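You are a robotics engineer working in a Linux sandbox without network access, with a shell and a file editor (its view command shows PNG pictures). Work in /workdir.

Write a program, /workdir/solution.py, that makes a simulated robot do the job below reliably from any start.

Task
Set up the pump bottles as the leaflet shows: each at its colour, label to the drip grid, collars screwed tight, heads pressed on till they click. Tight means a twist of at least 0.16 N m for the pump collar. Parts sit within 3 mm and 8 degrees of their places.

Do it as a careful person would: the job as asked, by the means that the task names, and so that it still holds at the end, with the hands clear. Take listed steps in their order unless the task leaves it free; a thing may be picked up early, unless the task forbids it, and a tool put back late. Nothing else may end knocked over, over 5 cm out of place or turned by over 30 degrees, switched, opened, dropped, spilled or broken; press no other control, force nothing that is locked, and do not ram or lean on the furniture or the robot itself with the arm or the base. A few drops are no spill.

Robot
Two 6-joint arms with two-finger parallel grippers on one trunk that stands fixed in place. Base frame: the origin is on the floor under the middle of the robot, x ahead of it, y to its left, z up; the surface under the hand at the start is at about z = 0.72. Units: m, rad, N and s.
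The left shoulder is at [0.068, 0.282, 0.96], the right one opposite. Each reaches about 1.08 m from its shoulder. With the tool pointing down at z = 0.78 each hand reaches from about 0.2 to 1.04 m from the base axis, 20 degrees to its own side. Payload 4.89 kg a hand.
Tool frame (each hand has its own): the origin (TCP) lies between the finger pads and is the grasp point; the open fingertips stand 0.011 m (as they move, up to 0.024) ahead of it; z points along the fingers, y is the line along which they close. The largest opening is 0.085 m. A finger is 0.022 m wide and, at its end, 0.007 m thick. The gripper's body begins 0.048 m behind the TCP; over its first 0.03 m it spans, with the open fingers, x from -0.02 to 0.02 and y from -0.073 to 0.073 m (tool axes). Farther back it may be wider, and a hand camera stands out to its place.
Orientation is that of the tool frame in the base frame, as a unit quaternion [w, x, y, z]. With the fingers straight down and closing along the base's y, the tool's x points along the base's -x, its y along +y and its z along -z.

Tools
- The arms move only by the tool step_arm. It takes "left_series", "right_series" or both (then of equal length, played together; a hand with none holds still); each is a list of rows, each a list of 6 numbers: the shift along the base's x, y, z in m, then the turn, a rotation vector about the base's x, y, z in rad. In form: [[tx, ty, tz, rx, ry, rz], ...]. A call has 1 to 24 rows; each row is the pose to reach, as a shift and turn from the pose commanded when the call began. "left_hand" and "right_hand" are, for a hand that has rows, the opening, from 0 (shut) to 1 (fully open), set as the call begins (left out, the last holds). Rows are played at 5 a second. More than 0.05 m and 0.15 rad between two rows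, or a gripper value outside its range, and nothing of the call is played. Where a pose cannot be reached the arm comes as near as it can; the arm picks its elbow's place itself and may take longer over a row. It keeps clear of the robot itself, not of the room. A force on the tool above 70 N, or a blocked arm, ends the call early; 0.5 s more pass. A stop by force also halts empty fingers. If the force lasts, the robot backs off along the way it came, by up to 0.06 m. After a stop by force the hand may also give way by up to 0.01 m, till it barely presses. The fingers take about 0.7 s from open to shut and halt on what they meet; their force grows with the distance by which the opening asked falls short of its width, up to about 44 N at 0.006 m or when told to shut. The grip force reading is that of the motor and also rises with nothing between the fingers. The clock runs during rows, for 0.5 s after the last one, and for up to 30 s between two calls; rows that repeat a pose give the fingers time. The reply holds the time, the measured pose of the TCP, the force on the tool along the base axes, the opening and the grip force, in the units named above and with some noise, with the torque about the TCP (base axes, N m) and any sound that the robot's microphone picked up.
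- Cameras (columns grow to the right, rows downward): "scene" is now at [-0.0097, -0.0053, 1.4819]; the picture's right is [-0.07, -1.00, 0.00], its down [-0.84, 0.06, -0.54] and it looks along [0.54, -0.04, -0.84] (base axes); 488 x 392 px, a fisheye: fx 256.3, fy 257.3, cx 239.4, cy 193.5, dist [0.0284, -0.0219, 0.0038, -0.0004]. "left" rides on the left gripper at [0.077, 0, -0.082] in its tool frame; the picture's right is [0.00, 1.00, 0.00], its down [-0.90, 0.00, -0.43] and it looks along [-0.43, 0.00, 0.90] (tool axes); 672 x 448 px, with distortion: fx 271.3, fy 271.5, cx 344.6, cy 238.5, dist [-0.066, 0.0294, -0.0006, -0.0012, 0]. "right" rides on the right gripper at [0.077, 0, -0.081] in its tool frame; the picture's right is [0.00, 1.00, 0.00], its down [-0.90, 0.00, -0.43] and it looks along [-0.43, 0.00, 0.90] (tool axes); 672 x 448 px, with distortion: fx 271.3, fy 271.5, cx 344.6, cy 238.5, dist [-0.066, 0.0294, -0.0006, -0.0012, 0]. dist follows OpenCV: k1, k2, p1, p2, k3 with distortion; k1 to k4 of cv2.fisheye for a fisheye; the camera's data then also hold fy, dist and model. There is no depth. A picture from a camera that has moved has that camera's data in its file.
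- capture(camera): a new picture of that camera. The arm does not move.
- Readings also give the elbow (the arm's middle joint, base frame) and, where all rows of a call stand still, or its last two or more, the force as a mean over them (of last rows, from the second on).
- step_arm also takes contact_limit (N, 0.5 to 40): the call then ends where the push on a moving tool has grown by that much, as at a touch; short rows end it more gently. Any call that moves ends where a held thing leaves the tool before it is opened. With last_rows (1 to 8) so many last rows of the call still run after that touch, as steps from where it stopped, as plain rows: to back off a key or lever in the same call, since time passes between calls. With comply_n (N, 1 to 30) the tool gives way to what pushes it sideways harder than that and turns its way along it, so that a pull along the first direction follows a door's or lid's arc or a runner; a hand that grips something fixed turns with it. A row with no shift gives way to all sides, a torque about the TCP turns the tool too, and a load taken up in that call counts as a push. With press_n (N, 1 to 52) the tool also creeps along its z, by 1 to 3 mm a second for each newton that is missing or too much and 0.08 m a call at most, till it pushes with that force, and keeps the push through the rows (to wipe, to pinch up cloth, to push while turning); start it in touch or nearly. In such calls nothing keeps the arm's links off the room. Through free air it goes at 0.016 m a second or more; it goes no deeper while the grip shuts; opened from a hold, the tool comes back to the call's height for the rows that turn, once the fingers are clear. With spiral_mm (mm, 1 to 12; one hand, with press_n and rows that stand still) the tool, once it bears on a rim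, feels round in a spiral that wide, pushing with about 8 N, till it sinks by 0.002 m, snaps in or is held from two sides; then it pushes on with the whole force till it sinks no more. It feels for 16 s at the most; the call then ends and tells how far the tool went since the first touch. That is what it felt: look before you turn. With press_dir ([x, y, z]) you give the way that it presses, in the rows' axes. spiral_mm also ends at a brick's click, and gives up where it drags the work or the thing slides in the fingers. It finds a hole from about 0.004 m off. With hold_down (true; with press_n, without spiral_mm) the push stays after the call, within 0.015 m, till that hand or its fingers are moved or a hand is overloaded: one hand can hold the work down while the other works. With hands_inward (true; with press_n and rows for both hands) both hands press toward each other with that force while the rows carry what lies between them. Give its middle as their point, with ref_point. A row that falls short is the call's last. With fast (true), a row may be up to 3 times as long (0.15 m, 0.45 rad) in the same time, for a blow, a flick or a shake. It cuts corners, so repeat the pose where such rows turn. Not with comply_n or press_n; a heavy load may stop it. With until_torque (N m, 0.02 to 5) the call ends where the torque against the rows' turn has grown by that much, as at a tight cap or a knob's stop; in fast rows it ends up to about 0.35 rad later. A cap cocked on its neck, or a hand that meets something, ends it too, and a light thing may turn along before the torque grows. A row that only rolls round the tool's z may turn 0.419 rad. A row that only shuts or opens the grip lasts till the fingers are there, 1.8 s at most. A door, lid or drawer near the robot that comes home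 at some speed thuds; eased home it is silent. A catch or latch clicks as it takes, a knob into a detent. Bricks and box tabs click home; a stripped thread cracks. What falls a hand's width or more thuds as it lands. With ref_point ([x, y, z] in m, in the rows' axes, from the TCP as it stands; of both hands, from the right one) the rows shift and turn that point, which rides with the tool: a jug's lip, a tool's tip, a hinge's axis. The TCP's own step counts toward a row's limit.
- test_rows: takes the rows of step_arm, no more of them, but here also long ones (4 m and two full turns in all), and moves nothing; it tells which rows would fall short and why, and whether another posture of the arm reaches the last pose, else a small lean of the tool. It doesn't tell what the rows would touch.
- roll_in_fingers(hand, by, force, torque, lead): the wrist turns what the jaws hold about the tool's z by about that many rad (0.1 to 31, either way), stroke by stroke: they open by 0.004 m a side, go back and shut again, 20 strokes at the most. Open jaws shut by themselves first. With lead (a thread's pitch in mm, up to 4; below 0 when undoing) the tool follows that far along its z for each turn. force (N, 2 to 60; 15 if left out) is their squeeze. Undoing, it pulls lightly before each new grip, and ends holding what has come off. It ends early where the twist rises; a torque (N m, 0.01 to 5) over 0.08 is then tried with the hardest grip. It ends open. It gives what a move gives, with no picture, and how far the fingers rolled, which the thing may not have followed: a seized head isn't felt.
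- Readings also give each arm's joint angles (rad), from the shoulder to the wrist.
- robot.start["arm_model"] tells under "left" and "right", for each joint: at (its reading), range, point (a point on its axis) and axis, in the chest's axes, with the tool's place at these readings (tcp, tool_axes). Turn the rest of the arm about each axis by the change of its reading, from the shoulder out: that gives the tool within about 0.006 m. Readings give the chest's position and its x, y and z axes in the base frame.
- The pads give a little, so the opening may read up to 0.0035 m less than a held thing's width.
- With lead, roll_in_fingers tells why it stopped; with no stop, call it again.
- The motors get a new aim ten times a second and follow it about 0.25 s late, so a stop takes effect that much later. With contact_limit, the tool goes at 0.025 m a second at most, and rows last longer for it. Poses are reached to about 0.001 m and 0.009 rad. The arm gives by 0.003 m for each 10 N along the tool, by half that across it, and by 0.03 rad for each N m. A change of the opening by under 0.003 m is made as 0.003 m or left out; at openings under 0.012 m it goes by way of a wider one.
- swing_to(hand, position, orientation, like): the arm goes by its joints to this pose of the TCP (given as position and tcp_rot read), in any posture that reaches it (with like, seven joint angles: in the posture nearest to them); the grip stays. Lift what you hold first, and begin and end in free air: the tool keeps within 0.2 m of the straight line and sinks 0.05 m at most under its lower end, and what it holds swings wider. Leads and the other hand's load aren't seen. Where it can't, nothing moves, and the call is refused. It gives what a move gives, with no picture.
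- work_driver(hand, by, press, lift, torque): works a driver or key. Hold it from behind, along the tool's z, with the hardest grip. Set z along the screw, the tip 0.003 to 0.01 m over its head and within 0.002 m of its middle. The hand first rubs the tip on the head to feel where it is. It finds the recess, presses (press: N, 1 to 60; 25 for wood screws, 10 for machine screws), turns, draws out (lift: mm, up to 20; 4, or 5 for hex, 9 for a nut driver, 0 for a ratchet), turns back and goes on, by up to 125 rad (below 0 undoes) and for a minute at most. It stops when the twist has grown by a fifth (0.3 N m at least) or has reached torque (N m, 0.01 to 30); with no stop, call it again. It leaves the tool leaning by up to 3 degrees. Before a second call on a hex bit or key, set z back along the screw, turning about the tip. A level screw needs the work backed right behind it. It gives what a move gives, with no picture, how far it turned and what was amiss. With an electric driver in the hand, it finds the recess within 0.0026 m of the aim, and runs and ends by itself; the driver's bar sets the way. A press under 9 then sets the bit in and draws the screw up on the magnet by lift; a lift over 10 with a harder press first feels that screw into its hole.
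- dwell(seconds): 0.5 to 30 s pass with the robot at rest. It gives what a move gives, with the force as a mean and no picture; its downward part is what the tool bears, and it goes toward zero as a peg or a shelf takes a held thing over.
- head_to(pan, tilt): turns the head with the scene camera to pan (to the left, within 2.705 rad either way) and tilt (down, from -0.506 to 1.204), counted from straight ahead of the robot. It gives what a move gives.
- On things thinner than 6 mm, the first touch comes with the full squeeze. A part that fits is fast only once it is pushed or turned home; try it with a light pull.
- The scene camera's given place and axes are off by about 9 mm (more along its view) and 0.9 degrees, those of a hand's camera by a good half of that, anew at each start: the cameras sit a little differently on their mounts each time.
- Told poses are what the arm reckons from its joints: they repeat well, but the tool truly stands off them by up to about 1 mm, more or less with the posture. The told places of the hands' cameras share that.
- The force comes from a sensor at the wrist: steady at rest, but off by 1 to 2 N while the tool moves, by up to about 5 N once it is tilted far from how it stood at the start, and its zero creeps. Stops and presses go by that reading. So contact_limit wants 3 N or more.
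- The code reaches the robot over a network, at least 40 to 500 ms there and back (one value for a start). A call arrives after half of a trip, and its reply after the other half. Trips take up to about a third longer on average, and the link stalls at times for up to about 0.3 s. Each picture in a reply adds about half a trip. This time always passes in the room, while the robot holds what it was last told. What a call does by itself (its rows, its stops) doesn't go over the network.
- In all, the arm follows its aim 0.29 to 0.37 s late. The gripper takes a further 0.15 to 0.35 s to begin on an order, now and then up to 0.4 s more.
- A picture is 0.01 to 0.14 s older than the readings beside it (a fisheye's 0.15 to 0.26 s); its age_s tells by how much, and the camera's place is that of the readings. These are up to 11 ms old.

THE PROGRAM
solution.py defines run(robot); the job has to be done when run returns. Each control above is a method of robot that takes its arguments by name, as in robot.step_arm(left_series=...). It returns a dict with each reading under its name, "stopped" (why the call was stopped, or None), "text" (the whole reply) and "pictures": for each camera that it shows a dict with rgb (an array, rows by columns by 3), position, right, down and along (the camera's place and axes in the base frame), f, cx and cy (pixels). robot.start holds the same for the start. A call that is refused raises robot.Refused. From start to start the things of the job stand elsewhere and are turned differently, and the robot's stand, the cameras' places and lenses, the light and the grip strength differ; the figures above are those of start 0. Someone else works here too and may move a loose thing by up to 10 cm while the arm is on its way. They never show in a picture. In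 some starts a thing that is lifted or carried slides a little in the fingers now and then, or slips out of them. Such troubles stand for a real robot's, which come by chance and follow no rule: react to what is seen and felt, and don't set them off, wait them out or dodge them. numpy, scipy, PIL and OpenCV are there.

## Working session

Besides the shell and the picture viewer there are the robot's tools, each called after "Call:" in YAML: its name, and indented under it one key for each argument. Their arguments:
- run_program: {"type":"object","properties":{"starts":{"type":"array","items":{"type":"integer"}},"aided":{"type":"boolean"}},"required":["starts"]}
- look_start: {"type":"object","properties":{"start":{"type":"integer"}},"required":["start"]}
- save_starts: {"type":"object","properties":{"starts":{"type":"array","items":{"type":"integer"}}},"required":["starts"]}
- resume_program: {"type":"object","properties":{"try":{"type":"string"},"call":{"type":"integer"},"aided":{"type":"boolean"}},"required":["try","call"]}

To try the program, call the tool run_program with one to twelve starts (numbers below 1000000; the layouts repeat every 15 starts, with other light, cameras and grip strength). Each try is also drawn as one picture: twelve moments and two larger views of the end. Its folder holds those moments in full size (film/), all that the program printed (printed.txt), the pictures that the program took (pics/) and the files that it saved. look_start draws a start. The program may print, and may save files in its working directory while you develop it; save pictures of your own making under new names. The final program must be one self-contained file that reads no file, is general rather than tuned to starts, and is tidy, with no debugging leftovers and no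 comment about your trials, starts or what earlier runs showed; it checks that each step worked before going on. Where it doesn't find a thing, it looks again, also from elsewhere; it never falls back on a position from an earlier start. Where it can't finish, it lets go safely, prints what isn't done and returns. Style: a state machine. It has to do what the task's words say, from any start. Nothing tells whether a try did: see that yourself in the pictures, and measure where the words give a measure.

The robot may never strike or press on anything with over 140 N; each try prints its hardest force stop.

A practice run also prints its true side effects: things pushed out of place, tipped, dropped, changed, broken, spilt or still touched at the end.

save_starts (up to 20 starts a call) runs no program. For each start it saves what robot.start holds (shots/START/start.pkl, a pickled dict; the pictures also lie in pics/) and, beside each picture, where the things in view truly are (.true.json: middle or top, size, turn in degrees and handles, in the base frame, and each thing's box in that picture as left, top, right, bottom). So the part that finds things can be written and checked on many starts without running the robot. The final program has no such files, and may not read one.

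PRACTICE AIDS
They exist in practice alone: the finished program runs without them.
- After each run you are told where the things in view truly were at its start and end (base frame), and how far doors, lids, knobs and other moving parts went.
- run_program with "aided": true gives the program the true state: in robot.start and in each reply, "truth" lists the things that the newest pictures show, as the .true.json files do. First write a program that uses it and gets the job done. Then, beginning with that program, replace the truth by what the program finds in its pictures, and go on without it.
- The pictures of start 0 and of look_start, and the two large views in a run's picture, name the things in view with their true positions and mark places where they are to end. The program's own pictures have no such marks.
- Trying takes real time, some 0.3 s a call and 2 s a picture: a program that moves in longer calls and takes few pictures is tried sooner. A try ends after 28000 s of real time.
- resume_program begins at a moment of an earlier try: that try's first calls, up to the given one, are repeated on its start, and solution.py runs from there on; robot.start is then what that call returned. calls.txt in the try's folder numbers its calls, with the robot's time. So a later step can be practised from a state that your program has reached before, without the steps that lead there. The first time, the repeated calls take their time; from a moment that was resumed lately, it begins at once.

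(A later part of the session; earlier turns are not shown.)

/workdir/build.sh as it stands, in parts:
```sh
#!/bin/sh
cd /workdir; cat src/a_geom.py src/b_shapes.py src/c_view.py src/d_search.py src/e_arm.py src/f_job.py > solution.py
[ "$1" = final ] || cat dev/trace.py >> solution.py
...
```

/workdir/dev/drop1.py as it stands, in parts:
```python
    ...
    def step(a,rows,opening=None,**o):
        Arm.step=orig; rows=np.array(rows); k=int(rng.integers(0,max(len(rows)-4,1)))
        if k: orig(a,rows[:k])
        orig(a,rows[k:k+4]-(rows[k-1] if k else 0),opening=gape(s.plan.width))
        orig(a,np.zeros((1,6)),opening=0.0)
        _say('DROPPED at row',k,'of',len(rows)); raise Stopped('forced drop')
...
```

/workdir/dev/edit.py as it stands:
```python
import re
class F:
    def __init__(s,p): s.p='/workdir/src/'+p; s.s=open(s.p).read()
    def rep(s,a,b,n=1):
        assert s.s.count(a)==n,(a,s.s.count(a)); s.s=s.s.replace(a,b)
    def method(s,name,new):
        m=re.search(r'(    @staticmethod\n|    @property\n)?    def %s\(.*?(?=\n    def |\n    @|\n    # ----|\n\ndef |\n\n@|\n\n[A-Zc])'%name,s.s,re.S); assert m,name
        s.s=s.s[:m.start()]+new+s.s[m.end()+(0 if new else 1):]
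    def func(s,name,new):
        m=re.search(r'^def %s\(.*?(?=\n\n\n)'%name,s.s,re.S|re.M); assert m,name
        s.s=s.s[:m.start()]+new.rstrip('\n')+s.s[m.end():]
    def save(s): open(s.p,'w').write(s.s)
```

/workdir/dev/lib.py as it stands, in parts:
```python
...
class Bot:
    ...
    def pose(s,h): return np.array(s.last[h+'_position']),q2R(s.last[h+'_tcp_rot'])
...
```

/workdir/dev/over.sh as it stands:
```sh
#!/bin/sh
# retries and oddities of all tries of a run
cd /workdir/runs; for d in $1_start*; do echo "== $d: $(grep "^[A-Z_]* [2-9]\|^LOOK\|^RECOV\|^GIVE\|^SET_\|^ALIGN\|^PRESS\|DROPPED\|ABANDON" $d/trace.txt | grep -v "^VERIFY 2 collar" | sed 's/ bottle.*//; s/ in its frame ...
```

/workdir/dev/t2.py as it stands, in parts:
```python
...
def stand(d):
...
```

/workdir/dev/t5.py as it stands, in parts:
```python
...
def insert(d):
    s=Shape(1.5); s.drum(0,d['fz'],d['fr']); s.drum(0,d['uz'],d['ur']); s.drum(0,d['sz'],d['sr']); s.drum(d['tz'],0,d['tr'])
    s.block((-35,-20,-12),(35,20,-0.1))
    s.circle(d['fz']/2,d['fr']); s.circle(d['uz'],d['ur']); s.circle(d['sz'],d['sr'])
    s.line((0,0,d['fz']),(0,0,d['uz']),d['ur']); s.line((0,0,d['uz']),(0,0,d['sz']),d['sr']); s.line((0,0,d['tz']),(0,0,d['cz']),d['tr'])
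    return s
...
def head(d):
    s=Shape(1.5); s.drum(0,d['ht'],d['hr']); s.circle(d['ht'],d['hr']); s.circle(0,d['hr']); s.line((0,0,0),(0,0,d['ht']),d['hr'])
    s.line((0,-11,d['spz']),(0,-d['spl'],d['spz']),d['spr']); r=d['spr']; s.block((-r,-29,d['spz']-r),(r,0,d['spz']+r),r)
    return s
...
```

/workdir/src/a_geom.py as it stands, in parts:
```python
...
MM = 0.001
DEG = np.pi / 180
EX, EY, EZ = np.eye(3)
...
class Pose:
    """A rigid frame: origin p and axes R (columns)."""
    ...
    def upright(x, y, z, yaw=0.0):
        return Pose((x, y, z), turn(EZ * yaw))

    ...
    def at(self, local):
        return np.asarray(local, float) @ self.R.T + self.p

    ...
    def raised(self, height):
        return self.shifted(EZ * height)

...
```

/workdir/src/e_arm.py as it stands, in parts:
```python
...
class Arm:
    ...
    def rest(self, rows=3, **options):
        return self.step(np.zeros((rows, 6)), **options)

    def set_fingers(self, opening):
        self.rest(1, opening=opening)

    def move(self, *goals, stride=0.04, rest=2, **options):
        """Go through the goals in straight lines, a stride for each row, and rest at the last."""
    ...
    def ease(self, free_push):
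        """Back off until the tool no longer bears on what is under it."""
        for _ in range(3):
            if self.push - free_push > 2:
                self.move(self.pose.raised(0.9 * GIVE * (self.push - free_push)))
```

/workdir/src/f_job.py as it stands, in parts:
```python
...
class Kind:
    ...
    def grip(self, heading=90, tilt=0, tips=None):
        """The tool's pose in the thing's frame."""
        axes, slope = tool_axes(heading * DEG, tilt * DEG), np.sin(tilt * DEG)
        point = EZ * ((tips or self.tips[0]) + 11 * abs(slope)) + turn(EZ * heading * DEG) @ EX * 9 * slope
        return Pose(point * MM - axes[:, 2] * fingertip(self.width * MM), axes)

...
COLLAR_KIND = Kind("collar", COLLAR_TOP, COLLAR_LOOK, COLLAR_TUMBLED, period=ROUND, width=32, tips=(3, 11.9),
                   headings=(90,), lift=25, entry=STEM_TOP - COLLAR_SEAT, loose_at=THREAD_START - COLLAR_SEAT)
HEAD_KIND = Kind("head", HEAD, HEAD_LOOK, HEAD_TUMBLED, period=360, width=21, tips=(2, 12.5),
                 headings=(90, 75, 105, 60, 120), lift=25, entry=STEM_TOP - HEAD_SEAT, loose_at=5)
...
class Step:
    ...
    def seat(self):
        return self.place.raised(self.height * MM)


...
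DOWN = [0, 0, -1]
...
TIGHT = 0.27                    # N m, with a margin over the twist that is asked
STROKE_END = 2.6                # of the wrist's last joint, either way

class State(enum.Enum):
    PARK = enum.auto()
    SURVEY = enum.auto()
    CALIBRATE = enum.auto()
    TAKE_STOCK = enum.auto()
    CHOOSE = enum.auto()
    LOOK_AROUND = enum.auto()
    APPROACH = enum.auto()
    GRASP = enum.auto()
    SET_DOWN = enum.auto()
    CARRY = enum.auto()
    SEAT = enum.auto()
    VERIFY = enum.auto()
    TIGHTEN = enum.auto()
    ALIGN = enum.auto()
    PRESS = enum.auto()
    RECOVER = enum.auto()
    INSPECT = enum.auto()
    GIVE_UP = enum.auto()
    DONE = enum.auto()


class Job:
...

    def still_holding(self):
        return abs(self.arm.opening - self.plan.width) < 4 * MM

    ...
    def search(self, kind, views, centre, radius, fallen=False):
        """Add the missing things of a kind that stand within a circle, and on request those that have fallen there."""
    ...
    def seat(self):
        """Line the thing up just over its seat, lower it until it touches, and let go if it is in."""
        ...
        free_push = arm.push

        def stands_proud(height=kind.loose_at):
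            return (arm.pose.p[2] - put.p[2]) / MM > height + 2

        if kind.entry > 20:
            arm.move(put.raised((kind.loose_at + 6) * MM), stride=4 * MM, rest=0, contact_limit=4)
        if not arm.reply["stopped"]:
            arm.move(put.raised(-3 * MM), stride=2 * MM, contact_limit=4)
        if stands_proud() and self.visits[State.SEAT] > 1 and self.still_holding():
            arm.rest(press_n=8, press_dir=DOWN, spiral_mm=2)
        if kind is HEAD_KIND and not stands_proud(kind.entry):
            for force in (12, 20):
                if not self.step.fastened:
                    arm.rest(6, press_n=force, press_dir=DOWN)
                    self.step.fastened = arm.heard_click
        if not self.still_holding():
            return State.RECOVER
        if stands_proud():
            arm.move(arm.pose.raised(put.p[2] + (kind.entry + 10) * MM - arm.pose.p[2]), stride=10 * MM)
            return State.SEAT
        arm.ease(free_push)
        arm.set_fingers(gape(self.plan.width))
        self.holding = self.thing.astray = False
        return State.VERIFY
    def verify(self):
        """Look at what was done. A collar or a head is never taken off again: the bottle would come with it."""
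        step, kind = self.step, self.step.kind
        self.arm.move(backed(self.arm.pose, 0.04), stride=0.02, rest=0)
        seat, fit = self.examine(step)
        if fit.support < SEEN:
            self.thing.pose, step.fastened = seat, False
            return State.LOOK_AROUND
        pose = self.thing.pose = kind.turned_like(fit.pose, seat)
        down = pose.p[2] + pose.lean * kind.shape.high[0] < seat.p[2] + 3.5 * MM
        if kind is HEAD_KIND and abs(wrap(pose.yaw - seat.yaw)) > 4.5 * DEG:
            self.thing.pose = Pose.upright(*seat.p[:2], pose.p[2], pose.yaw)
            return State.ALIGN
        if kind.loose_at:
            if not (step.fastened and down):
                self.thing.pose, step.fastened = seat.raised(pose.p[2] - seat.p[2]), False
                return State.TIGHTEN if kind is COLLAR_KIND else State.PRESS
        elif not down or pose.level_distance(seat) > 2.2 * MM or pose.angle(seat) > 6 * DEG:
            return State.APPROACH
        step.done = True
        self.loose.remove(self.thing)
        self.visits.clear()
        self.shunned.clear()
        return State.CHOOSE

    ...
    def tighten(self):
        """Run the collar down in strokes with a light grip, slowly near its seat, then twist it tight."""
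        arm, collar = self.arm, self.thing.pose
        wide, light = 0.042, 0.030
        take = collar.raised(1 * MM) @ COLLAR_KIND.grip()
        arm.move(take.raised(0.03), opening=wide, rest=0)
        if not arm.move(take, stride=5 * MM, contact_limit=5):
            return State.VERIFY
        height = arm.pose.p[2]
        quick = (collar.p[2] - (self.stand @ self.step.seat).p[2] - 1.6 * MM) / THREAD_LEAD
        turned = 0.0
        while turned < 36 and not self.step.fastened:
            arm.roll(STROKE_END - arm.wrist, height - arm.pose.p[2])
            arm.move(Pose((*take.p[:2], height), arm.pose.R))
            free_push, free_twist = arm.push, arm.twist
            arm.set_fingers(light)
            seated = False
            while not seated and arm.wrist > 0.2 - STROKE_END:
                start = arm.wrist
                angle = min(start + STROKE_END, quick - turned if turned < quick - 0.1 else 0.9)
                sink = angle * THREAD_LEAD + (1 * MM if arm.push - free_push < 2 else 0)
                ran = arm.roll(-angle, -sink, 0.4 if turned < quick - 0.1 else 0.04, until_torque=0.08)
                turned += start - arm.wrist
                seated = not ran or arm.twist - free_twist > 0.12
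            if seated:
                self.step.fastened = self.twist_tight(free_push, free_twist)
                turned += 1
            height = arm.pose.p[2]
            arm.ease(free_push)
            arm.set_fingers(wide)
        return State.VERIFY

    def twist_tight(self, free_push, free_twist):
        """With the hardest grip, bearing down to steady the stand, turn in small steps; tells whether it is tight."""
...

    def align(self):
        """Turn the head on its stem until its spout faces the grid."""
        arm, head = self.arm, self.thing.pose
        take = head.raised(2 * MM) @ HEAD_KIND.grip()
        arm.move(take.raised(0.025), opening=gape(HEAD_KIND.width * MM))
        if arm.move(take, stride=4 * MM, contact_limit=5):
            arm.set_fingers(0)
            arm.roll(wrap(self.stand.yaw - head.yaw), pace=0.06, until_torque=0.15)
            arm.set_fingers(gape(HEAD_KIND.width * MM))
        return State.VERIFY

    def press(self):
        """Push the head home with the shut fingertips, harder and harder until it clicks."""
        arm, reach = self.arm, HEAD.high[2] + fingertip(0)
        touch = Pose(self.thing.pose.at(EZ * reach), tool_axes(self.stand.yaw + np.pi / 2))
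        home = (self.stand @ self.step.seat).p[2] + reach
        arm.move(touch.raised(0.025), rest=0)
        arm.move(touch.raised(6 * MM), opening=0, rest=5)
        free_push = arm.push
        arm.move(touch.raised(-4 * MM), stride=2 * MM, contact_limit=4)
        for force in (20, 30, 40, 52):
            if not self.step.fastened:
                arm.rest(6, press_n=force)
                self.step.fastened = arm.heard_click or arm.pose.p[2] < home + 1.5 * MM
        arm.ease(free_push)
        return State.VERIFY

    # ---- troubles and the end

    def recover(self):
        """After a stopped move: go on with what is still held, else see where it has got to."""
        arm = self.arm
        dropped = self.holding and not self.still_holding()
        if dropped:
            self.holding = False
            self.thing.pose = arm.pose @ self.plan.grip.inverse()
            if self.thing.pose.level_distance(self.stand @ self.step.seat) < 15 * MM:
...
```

```bash
cd /workdir; python3 - <<'E'
import sys; sys.path.insert(0,'dev')
from edit import F
f=F('f_job.py')
f.rep("""    PRESS = enum.auto()
""","""    PRESS = enum.auto()
    RETIGHTEN = enum.auto()
""")
f.rep("""            arm.move(put.raised(-3 * MM), stride=2 * MM, contact_limit=4)
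        if stands_proud() and""","""            arm.move(put.raised(-3 * MM), stride=1 * MM, contact_limit=4)
        if stands_proud() and""")
f.rep("""            for force in (12, 20):
                if not self.step.fastened:
                    arm.rest(6, press_n=force, press_dir=DOWN)
                    self.step.fastened = arm.heard_click
        if not self.still""","""            self.step.fastened = self.work_on(seat, put)
        if not self.still""")
f.rep("""        if kind.loose_at:
            if not (step.fastened and down):
                self.thing.pose, step.fastened = seat.raised(pose.p[2] - seat.p[2]), False
                return State.TIGHTEN if kind is COLLAR_KIND else State.PRESS
""","""        if kind.loose_at:
            self.thing.pose = seat.raised(pose.p[2] - seat.p[2])
            if not (step.fastened and down):
                step.fastened = False
                return State.TIGHTEN if kind is COLLAR_KIND else State.PRESS
            if not self.collar().fastened:
                return State.RETIGHTEN
""")
f.rep("""    def still_holding(self):""","""    def collar(self):
        \"\"\"The step of the collar on the bottle that is being worked on.\"\"\"
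        return next(step for step in self.steps if step.kind is COLLAR_KIND and step.place is self.step.place)

    def still_holding(self):""")
f.rep("""        wide, light = 0.042, 0.030
        take = collar.raised(1 * MM) @ COLLAR_KIND.grip()
        arm.move(take.raised(0.03), opening=wide, rest=0)
        if not arm.move(take, stride=5 * MM, contact_limit=5):
            return State.VERIFY
""","""        if not self.straddle(collar):
            return State.VERIFY
""")
f.rep("arm.move(Pose((*take.p[:2], height), arm.pose.R))","arm.move(Pose((*collar.p[:2], height), arm.pose.R))")
f.rep("            arm.set_fingers(light)\n","            arm.set_fingers(COLLAR_TOUCHED)\n")
f.rep("            arm.set_fingers(wide)\n        return State.VERIFY\n","""            arm.set_fingers(COLLAR_FREE)
        return State.VERIFY

    def straddle(self, collar):
        \"\"\"Lower the open fingers around a collar on its bottle; tells whether they got there.\"\"\"
        take = collar.raised(1 * MM) @ COLLAR_KIND.grip()
        self.arm.move(take.raised(0.05), opening=COLLAR_FREE, rest=0)
        return self.arm.move(take, stride=5 * MM, contact_limit=5)
""")
f.rep("""STROKE_END = 2.6 ""","""COLLAR_FREE = 42 * MM           # the opening at which the fingers turn around a collar,
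COLLAR_TOUCHED = 30 * MM        # and that at which they grip it lightly
STROKE_END = 2.6 """)
f.rep("""    def align(self):""","""    def work_on(self, seat, put):
        \"\"\"Press the held head onto its stem, easing it on with slight twists; tells whether it clicked.\"\"\"
        arm, twists = self.arm, np.outer((1, 1, 0, -1, -1, 0) * 2, (0, 0, 0, 0, 0, 0.08))
        self.collar().fastened = False
        arm.rest(4, press_n=10, press_dir=DOWN)
        for force in (15, 18, 18, 20, 20, 22):
            if not arm.heard_click and arm.pose.p[2] > put.p[2] - 1 * MM:
                arm.step(twists, press_n=force, press_dir=DOWN, ref_point=(seat.p - arm.pose.p).tolist())
        return arm.heard_click

    def align(self):""")
f.rep("""        take = head.raised(2 * MM) @ HEAD_KIND.grip()
""","""        self.collar().fastened = False
        take = head.raised(2 * MM) @ HEAD_KIND.grip()
""")
f.rep("""        touch = Pose(self.thing.pose.at(EZ * reach)""","""        self.collar().fastened = False
        touch = Pose(self.thing.pose.at(EZ * reach)""")
f.rep("""    # ---- troubles and the end
""","""    def retighten(self):
        \"\"\"Work on a head can jolt its collar loose: twist the collar tight once more.\"\"\"
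        arm, collar = self.arm, self.collar()
        if self.straddle(Pose.upright(*self.thing.pose.p[:2], (self.stand @ collar.seat).p[2], self.stand.yaw + 10 * DEG)):
            free_push = arm.push
            collar.fastened = self.twist_tight(free_push, arm.twist)
            arm.ease(free_push)
            arm.set_fingers(COLLAR_FREE)
        return State.VERIFY

    # ---- troubles and the end
""")
f.save()
E
./build.sh; sed -i 's/\\|^PRESS\\|DROPPED/\\|^PRESS\\|DROPPED/; s/grep -v "^VERIFY 2 collar"/grep -v "^VERIFY 2 collar\\|^VERIFY 2 head"/' dev/over.sh
cat > dev/twist.py <<'E'
import sys,glob,re
# per head: wiggles until the click; then how far the collar turned in the check (degrees) and the torque reached
for d in sorted(glob.glob(f'/workdir/runs/{sys.argv[1]}_start*')):
    L=open(d+'/trace.txt').read().split('\n'); out=[]
    for i,l in enumerate(L):
        if not re.match(r'SEAT \d+ head|RETIGHTEN',l): continue
        seg=[]
        for m in L[i+1:]:
            if re.match('[A-Z]',m): break
            if m.startswith('  #') and ' j' in m: seg.append(m)
        if l.startswith('SEAT'): out.append('| w%d%s'%(sum('ref_p' in m for m in seg),'*' if any('snap' in m for m in seg) else '?'))
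        else:
            j=[float(re.search(r' j(\S+)',m)[1]) for m in seg]; T=[float(re.search(r'Tz (\S+)',m)[1]) for m in seg]
            out.append('%.0fdeg %.2f'%((j[1]-j[-1])*57.3,max(T)))
    print(d.split('/')[-1],' '.join(out))
E
```

```text
1949 solution.py
```

Call:
run_program:
  starts: [22,23,26]

```text
start 22: the program ran to its end; ended at 1073 s after 465 calls; force stops 0; side effects: none; picture: runs/039_start22/film.png
truly, at the start (base frame, m): bamboo bottle stand middle [0.769, 0.066, 0.74], turned -127.0 degrees; teal bottle middle [1.027, 0.215, 0.781], turned -136.0 degrees; pump insert middle [0.64, -0.168, 0.786], turned -131.0 degrees; orange bottle middle [0.974, 0.164, 0.781], turned -136.0 degrees; pump insert middle [0.598, -0.217, 0.786], turned -131.0 degrees; purple bottle middle [1.079, 0.265, 0.781], turned -136.0 degrees; pump insert middle [0.555, -0.266, 0.786], turned -131.0 degrees; drip grid middle [0.943, 0.301, 0.731], turned -136.0 degrees; pump collar middle [0.575, -0.106, 0.732], turned -131.0 degrees; pump head middle [0.515, -0.054, 0.733], turned -131.0 degrees; pump collar middle [0.53, -0.157, 0.732], turned -131.0 degrees; pump head middle [0.47, -0.105, 0.733], turned -131.0 degrees; pump collar middle [0.485, -0.209, 0.732], turned -131.0 degrees; pump head middle [0.425, -0.156, 0.733], turned -131.0 degrees; pump parts tray middle [0.534, -0.161, 0.766], turned -131.0 degrees
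truly, at the end (base frame, m): bamboo bottle stand middle [0.769, 0.066, 0.74], turned -127.0 degrees; teal bottle middle [0.84, 0.107, 0.789], turned -129.0 degrees; pump insert middle [0.84, 0.106, 0.819], turned -142.0 degrees; orange bottle middle [0.795, 0.047, 0.789], turned -129.0 degrees; pump insert middle [0.795, 0.047, 0.819], turned -123.0 degrees; purple bottle middle [0.75, -0.013, 0.789], turned -128.0 degrees; pump insert middle [0.75, -0.013, 0.819], turned -126.0 degrees; drip grid middle [0.735, 0.092, 0.739], turned -127.0 degrees; pump collar middle [0.84, 0.107, 0.842], turned -147.0 degrees; pump head middle [0.833, 0.113, 0.877], turned -130.0 degrees; pump collar middle [0.795, 0.047, 0.842], turned -132.0 degrees; pump head middle [0.788, 0.053, 0.877], turned -129.0 degrees; pump collar middle [0.75, -0.013, 0.842], turned -132.0 degrees; pump head middle [0.742, -0.007, 0.877], turned -129.0 degrees; pump bottle leaflet middle [0.986, -0.138, 0.853], turned -130.0 degrees; pump parts tray middle [0.534, -0.161, 0.766], turned -131.0 degrees
The pump bottles are set up.

start 23: the program ran to its end; ended at 1119 s after 491 calls; force stops 0; side effects: none; picture: runs/039_start23/film.png
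truly, at the start (base frame, m): bamboo bottle stand middle [0.669, 0.125, 0.74], turned -101.0 degrees; teal bottle middle [0.995, 0.269, 0.781], turned -129.0 degrees; pump insert middle [0.6, -0.139, 0.786], turned -137.0 degrees; orange bottle middle [0.949, 0.212, 0.781], turned -129.0 degrees; pump insert middle [0.552, -0.183, 0.786], turned -137.0 degrees; purple bottle middle [1.04, 0.325, 0.781], turned -129.0 degrees; pump insert middle [0.504, -0.227, 0.786], turned -137.0 degrees; drip grid middle [0.901, 0.344, 0.731], turned -129.0 degrees; pump collar middle [0.541, -0.07, 0.732], turned -137.0 degrees; pump head middle [0.486, -0.012, 0.733], turned -137.0 degrees; pump collar middle [0.514, -0.129, 0.732], turned -79.0 degrees; pump head middle [0.437, -0.058, 0.733], turned -137.0 degrees; pump collar middle [0.441, -0.163, 0.732], turned -137.0 degrees; pump head middle [0.387, -0.105, 0.733], turned -137.0 degrees; pump parts tray middle [0.494, -0.12, 0.766], turned -137.0 degrees; pump bottle leaflet middle [0.954, -0.082, 0.853], turned -131.0 degrees
truly, at the end (base frame, m): bamboo bottle stand middle [0.669, 0.125, 0.74], turned -102.0 degrees; teal bottle middle [0.715, 0.192, 0.789], turned -103.0 degrees; pump insert middle [0.716, 0.192, 0.819], turned -121.0 degrees; orange bottle middle [0.7, 0.118, 0.789], turned -103.0 degrees; pump insert middle [0.7, 0.118, 0.819], turned -100.0 degrees; purple bottle middle [0.685, 0.045, 0.789], turned -103.0 degrees; pump insert middle [0.685, 0.045, 0.819], turned -88.0 degrees; drip grid middle [0.627, 0.133, 0.739], turned -101.0 degrees; pump collar middle [0.715, 0.192, 0.842], turned -127.0 degrees; pump head middle [0.706, 0.194, 0.877], turned -104.0 degrees; pump collar middle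 [0.685, 0.045, 0.842], turned -53.0 degrees; pump head middle [0.691, 0.121, 0.877], turned -103.0 degrees; pump collar middle [0.7, 0.118, 0.842], turned -114.0 degrees; pump head middle [0.675, 0.048, 0.877], turned -105.0 degrees; pump bottle leaflet middle [0.954, -0.082, 0.853], turned -131.0 degrees; pump parts tray middle [0.494, -0.12, 0.766], turned -137.0 degrees
The pump bottles are set up.

start 26: the program ran to its end; ended at 1083 s after 510 calls; force stops 0; side effects: none; picture: runs/039_start26/film.png
truly, at the start (base frame, m): bamboo bottle stand middle [0.776, 0.131, 0.74], turned -151.0 degrees; teal bottle middle [1.063, 0.284, 0.781], turned -124.0 degrees; pump insert middle [0.668, -0.127, 0.786], turned -130.0 degrees; orange bottle middle [1.023, 0.224, 0.781], turned -124.0 degrees; pump insert middle [0.625, -0.177, 0.786], turned -130.0 degrees; purple bottle middle [1.104, 0.345, 0.781], turned -124.0 degrees; pump insert middle [0.583, -0.226, 0.786], turned -130.0 degrees; drip grid middle [0.963, 0.351, 0.731], turned -124.0 degrees; pump collar middle [0.601, -0.067, 0.732], turned -130.0 degrees; pump head middle [0.54, -0.015, 0.733], turned -130.0 degrees; pump collar middle [0.557, -0.118, 0.732], turned -130.0 degrees; pump head middle [0.496, -0.067, 0.733], turned -130.0 degrees; pump collar middle [0.513, -0.17, 0.732], turned -130.0 degrees; pump head middle [0.452, -0.119, 0.733], turned -130.0 degrees; pump parts tray middle [0.561, -0.122, 0.766], turned -130.0 degrees; pump bottle leaflet middle [0.997, -0.128, 0.853], turned -135.0 degrees
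truly, at the end (base frame, m): bamboo bottle stand middle [0.777, 0.131, 0.74], turned -151.0 degrees; teal bottle middle [0.858, 0.139, 0.789], turned -153.0 degrees; pump insert middle [0.858, 0.139, 0.819], turned -166.0 degrees; orange bottle middle [0.792, 0.103, 0.789], turned -152.0 degrees; pump insert middle [0.792, 0.103, 0.819], turned -165.0 degrees; purple bottle middle [0.726, 0.067, 0.789], turned -153.0 degrees; pump insert middle [0.726, 0.067, 0.819], turned -159.0 degrees; drip grid middle [0.756, 0.169, 0.739], turned -151.0 degrees; pump collar middle [0.858, 0.139, 0.842], turned -172.0 degrees; pump head middle [0.854, 0.148, 0.877], turned -154.0 degrees; pump collar middle [0.792, 0.103, 0.842], turned -173.0 degrees; pump head middle [0.788, 0.111, 0.877], turned -154.0 degrees; pump collar middle [0.726, 0.067, 0.842], turned -161.0 degrees; pump head middle [0.722, 0.076, 0.877], turned -154.0 degrees; pump parts tray middle [0.561, -0.122, 0.766], turned -130.0 degrees; pump bottle leaflet middle [0.997, -0.128, 0.853], turned -135.0 degrees
The pump bottles are set up.
```

```bash
cd /workdir && cp -r src backup/src_039 && wc -l src/*.py && python3 dev/twist.py 039; dev/over.sh 039
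```

```text
  264 src/a_geom.py
  156 src/b_shapes.py
  178 src/c_view.py
  289 src/d_search.py
  172 src/e_arm.py
  828 src/f_job.py
 1887 total
039_start22 | w3* 3deg 0.30 | w1* 3deg 0.34 | w2* 3deg 0.33
039_start23 | w3* 3deg 0.34 | w3* 7deg 0.36 | w4* 29deg 0.06 9deg 0.31
039_start26 | w2* 15deg 0.30 | w2* 17deg 0.29 | w3* 7deg 0.36
== 039_start22: APPROACH 2 head clicked onto purple;APPROACH 3 head clicked onto purple;GRASP 2 head clicked onto purple;
== 039_start23: RETIGHTEN 2 head clicked onto purple;VERIFY 3 head clicked onto purple;
== 039_start26: 
```

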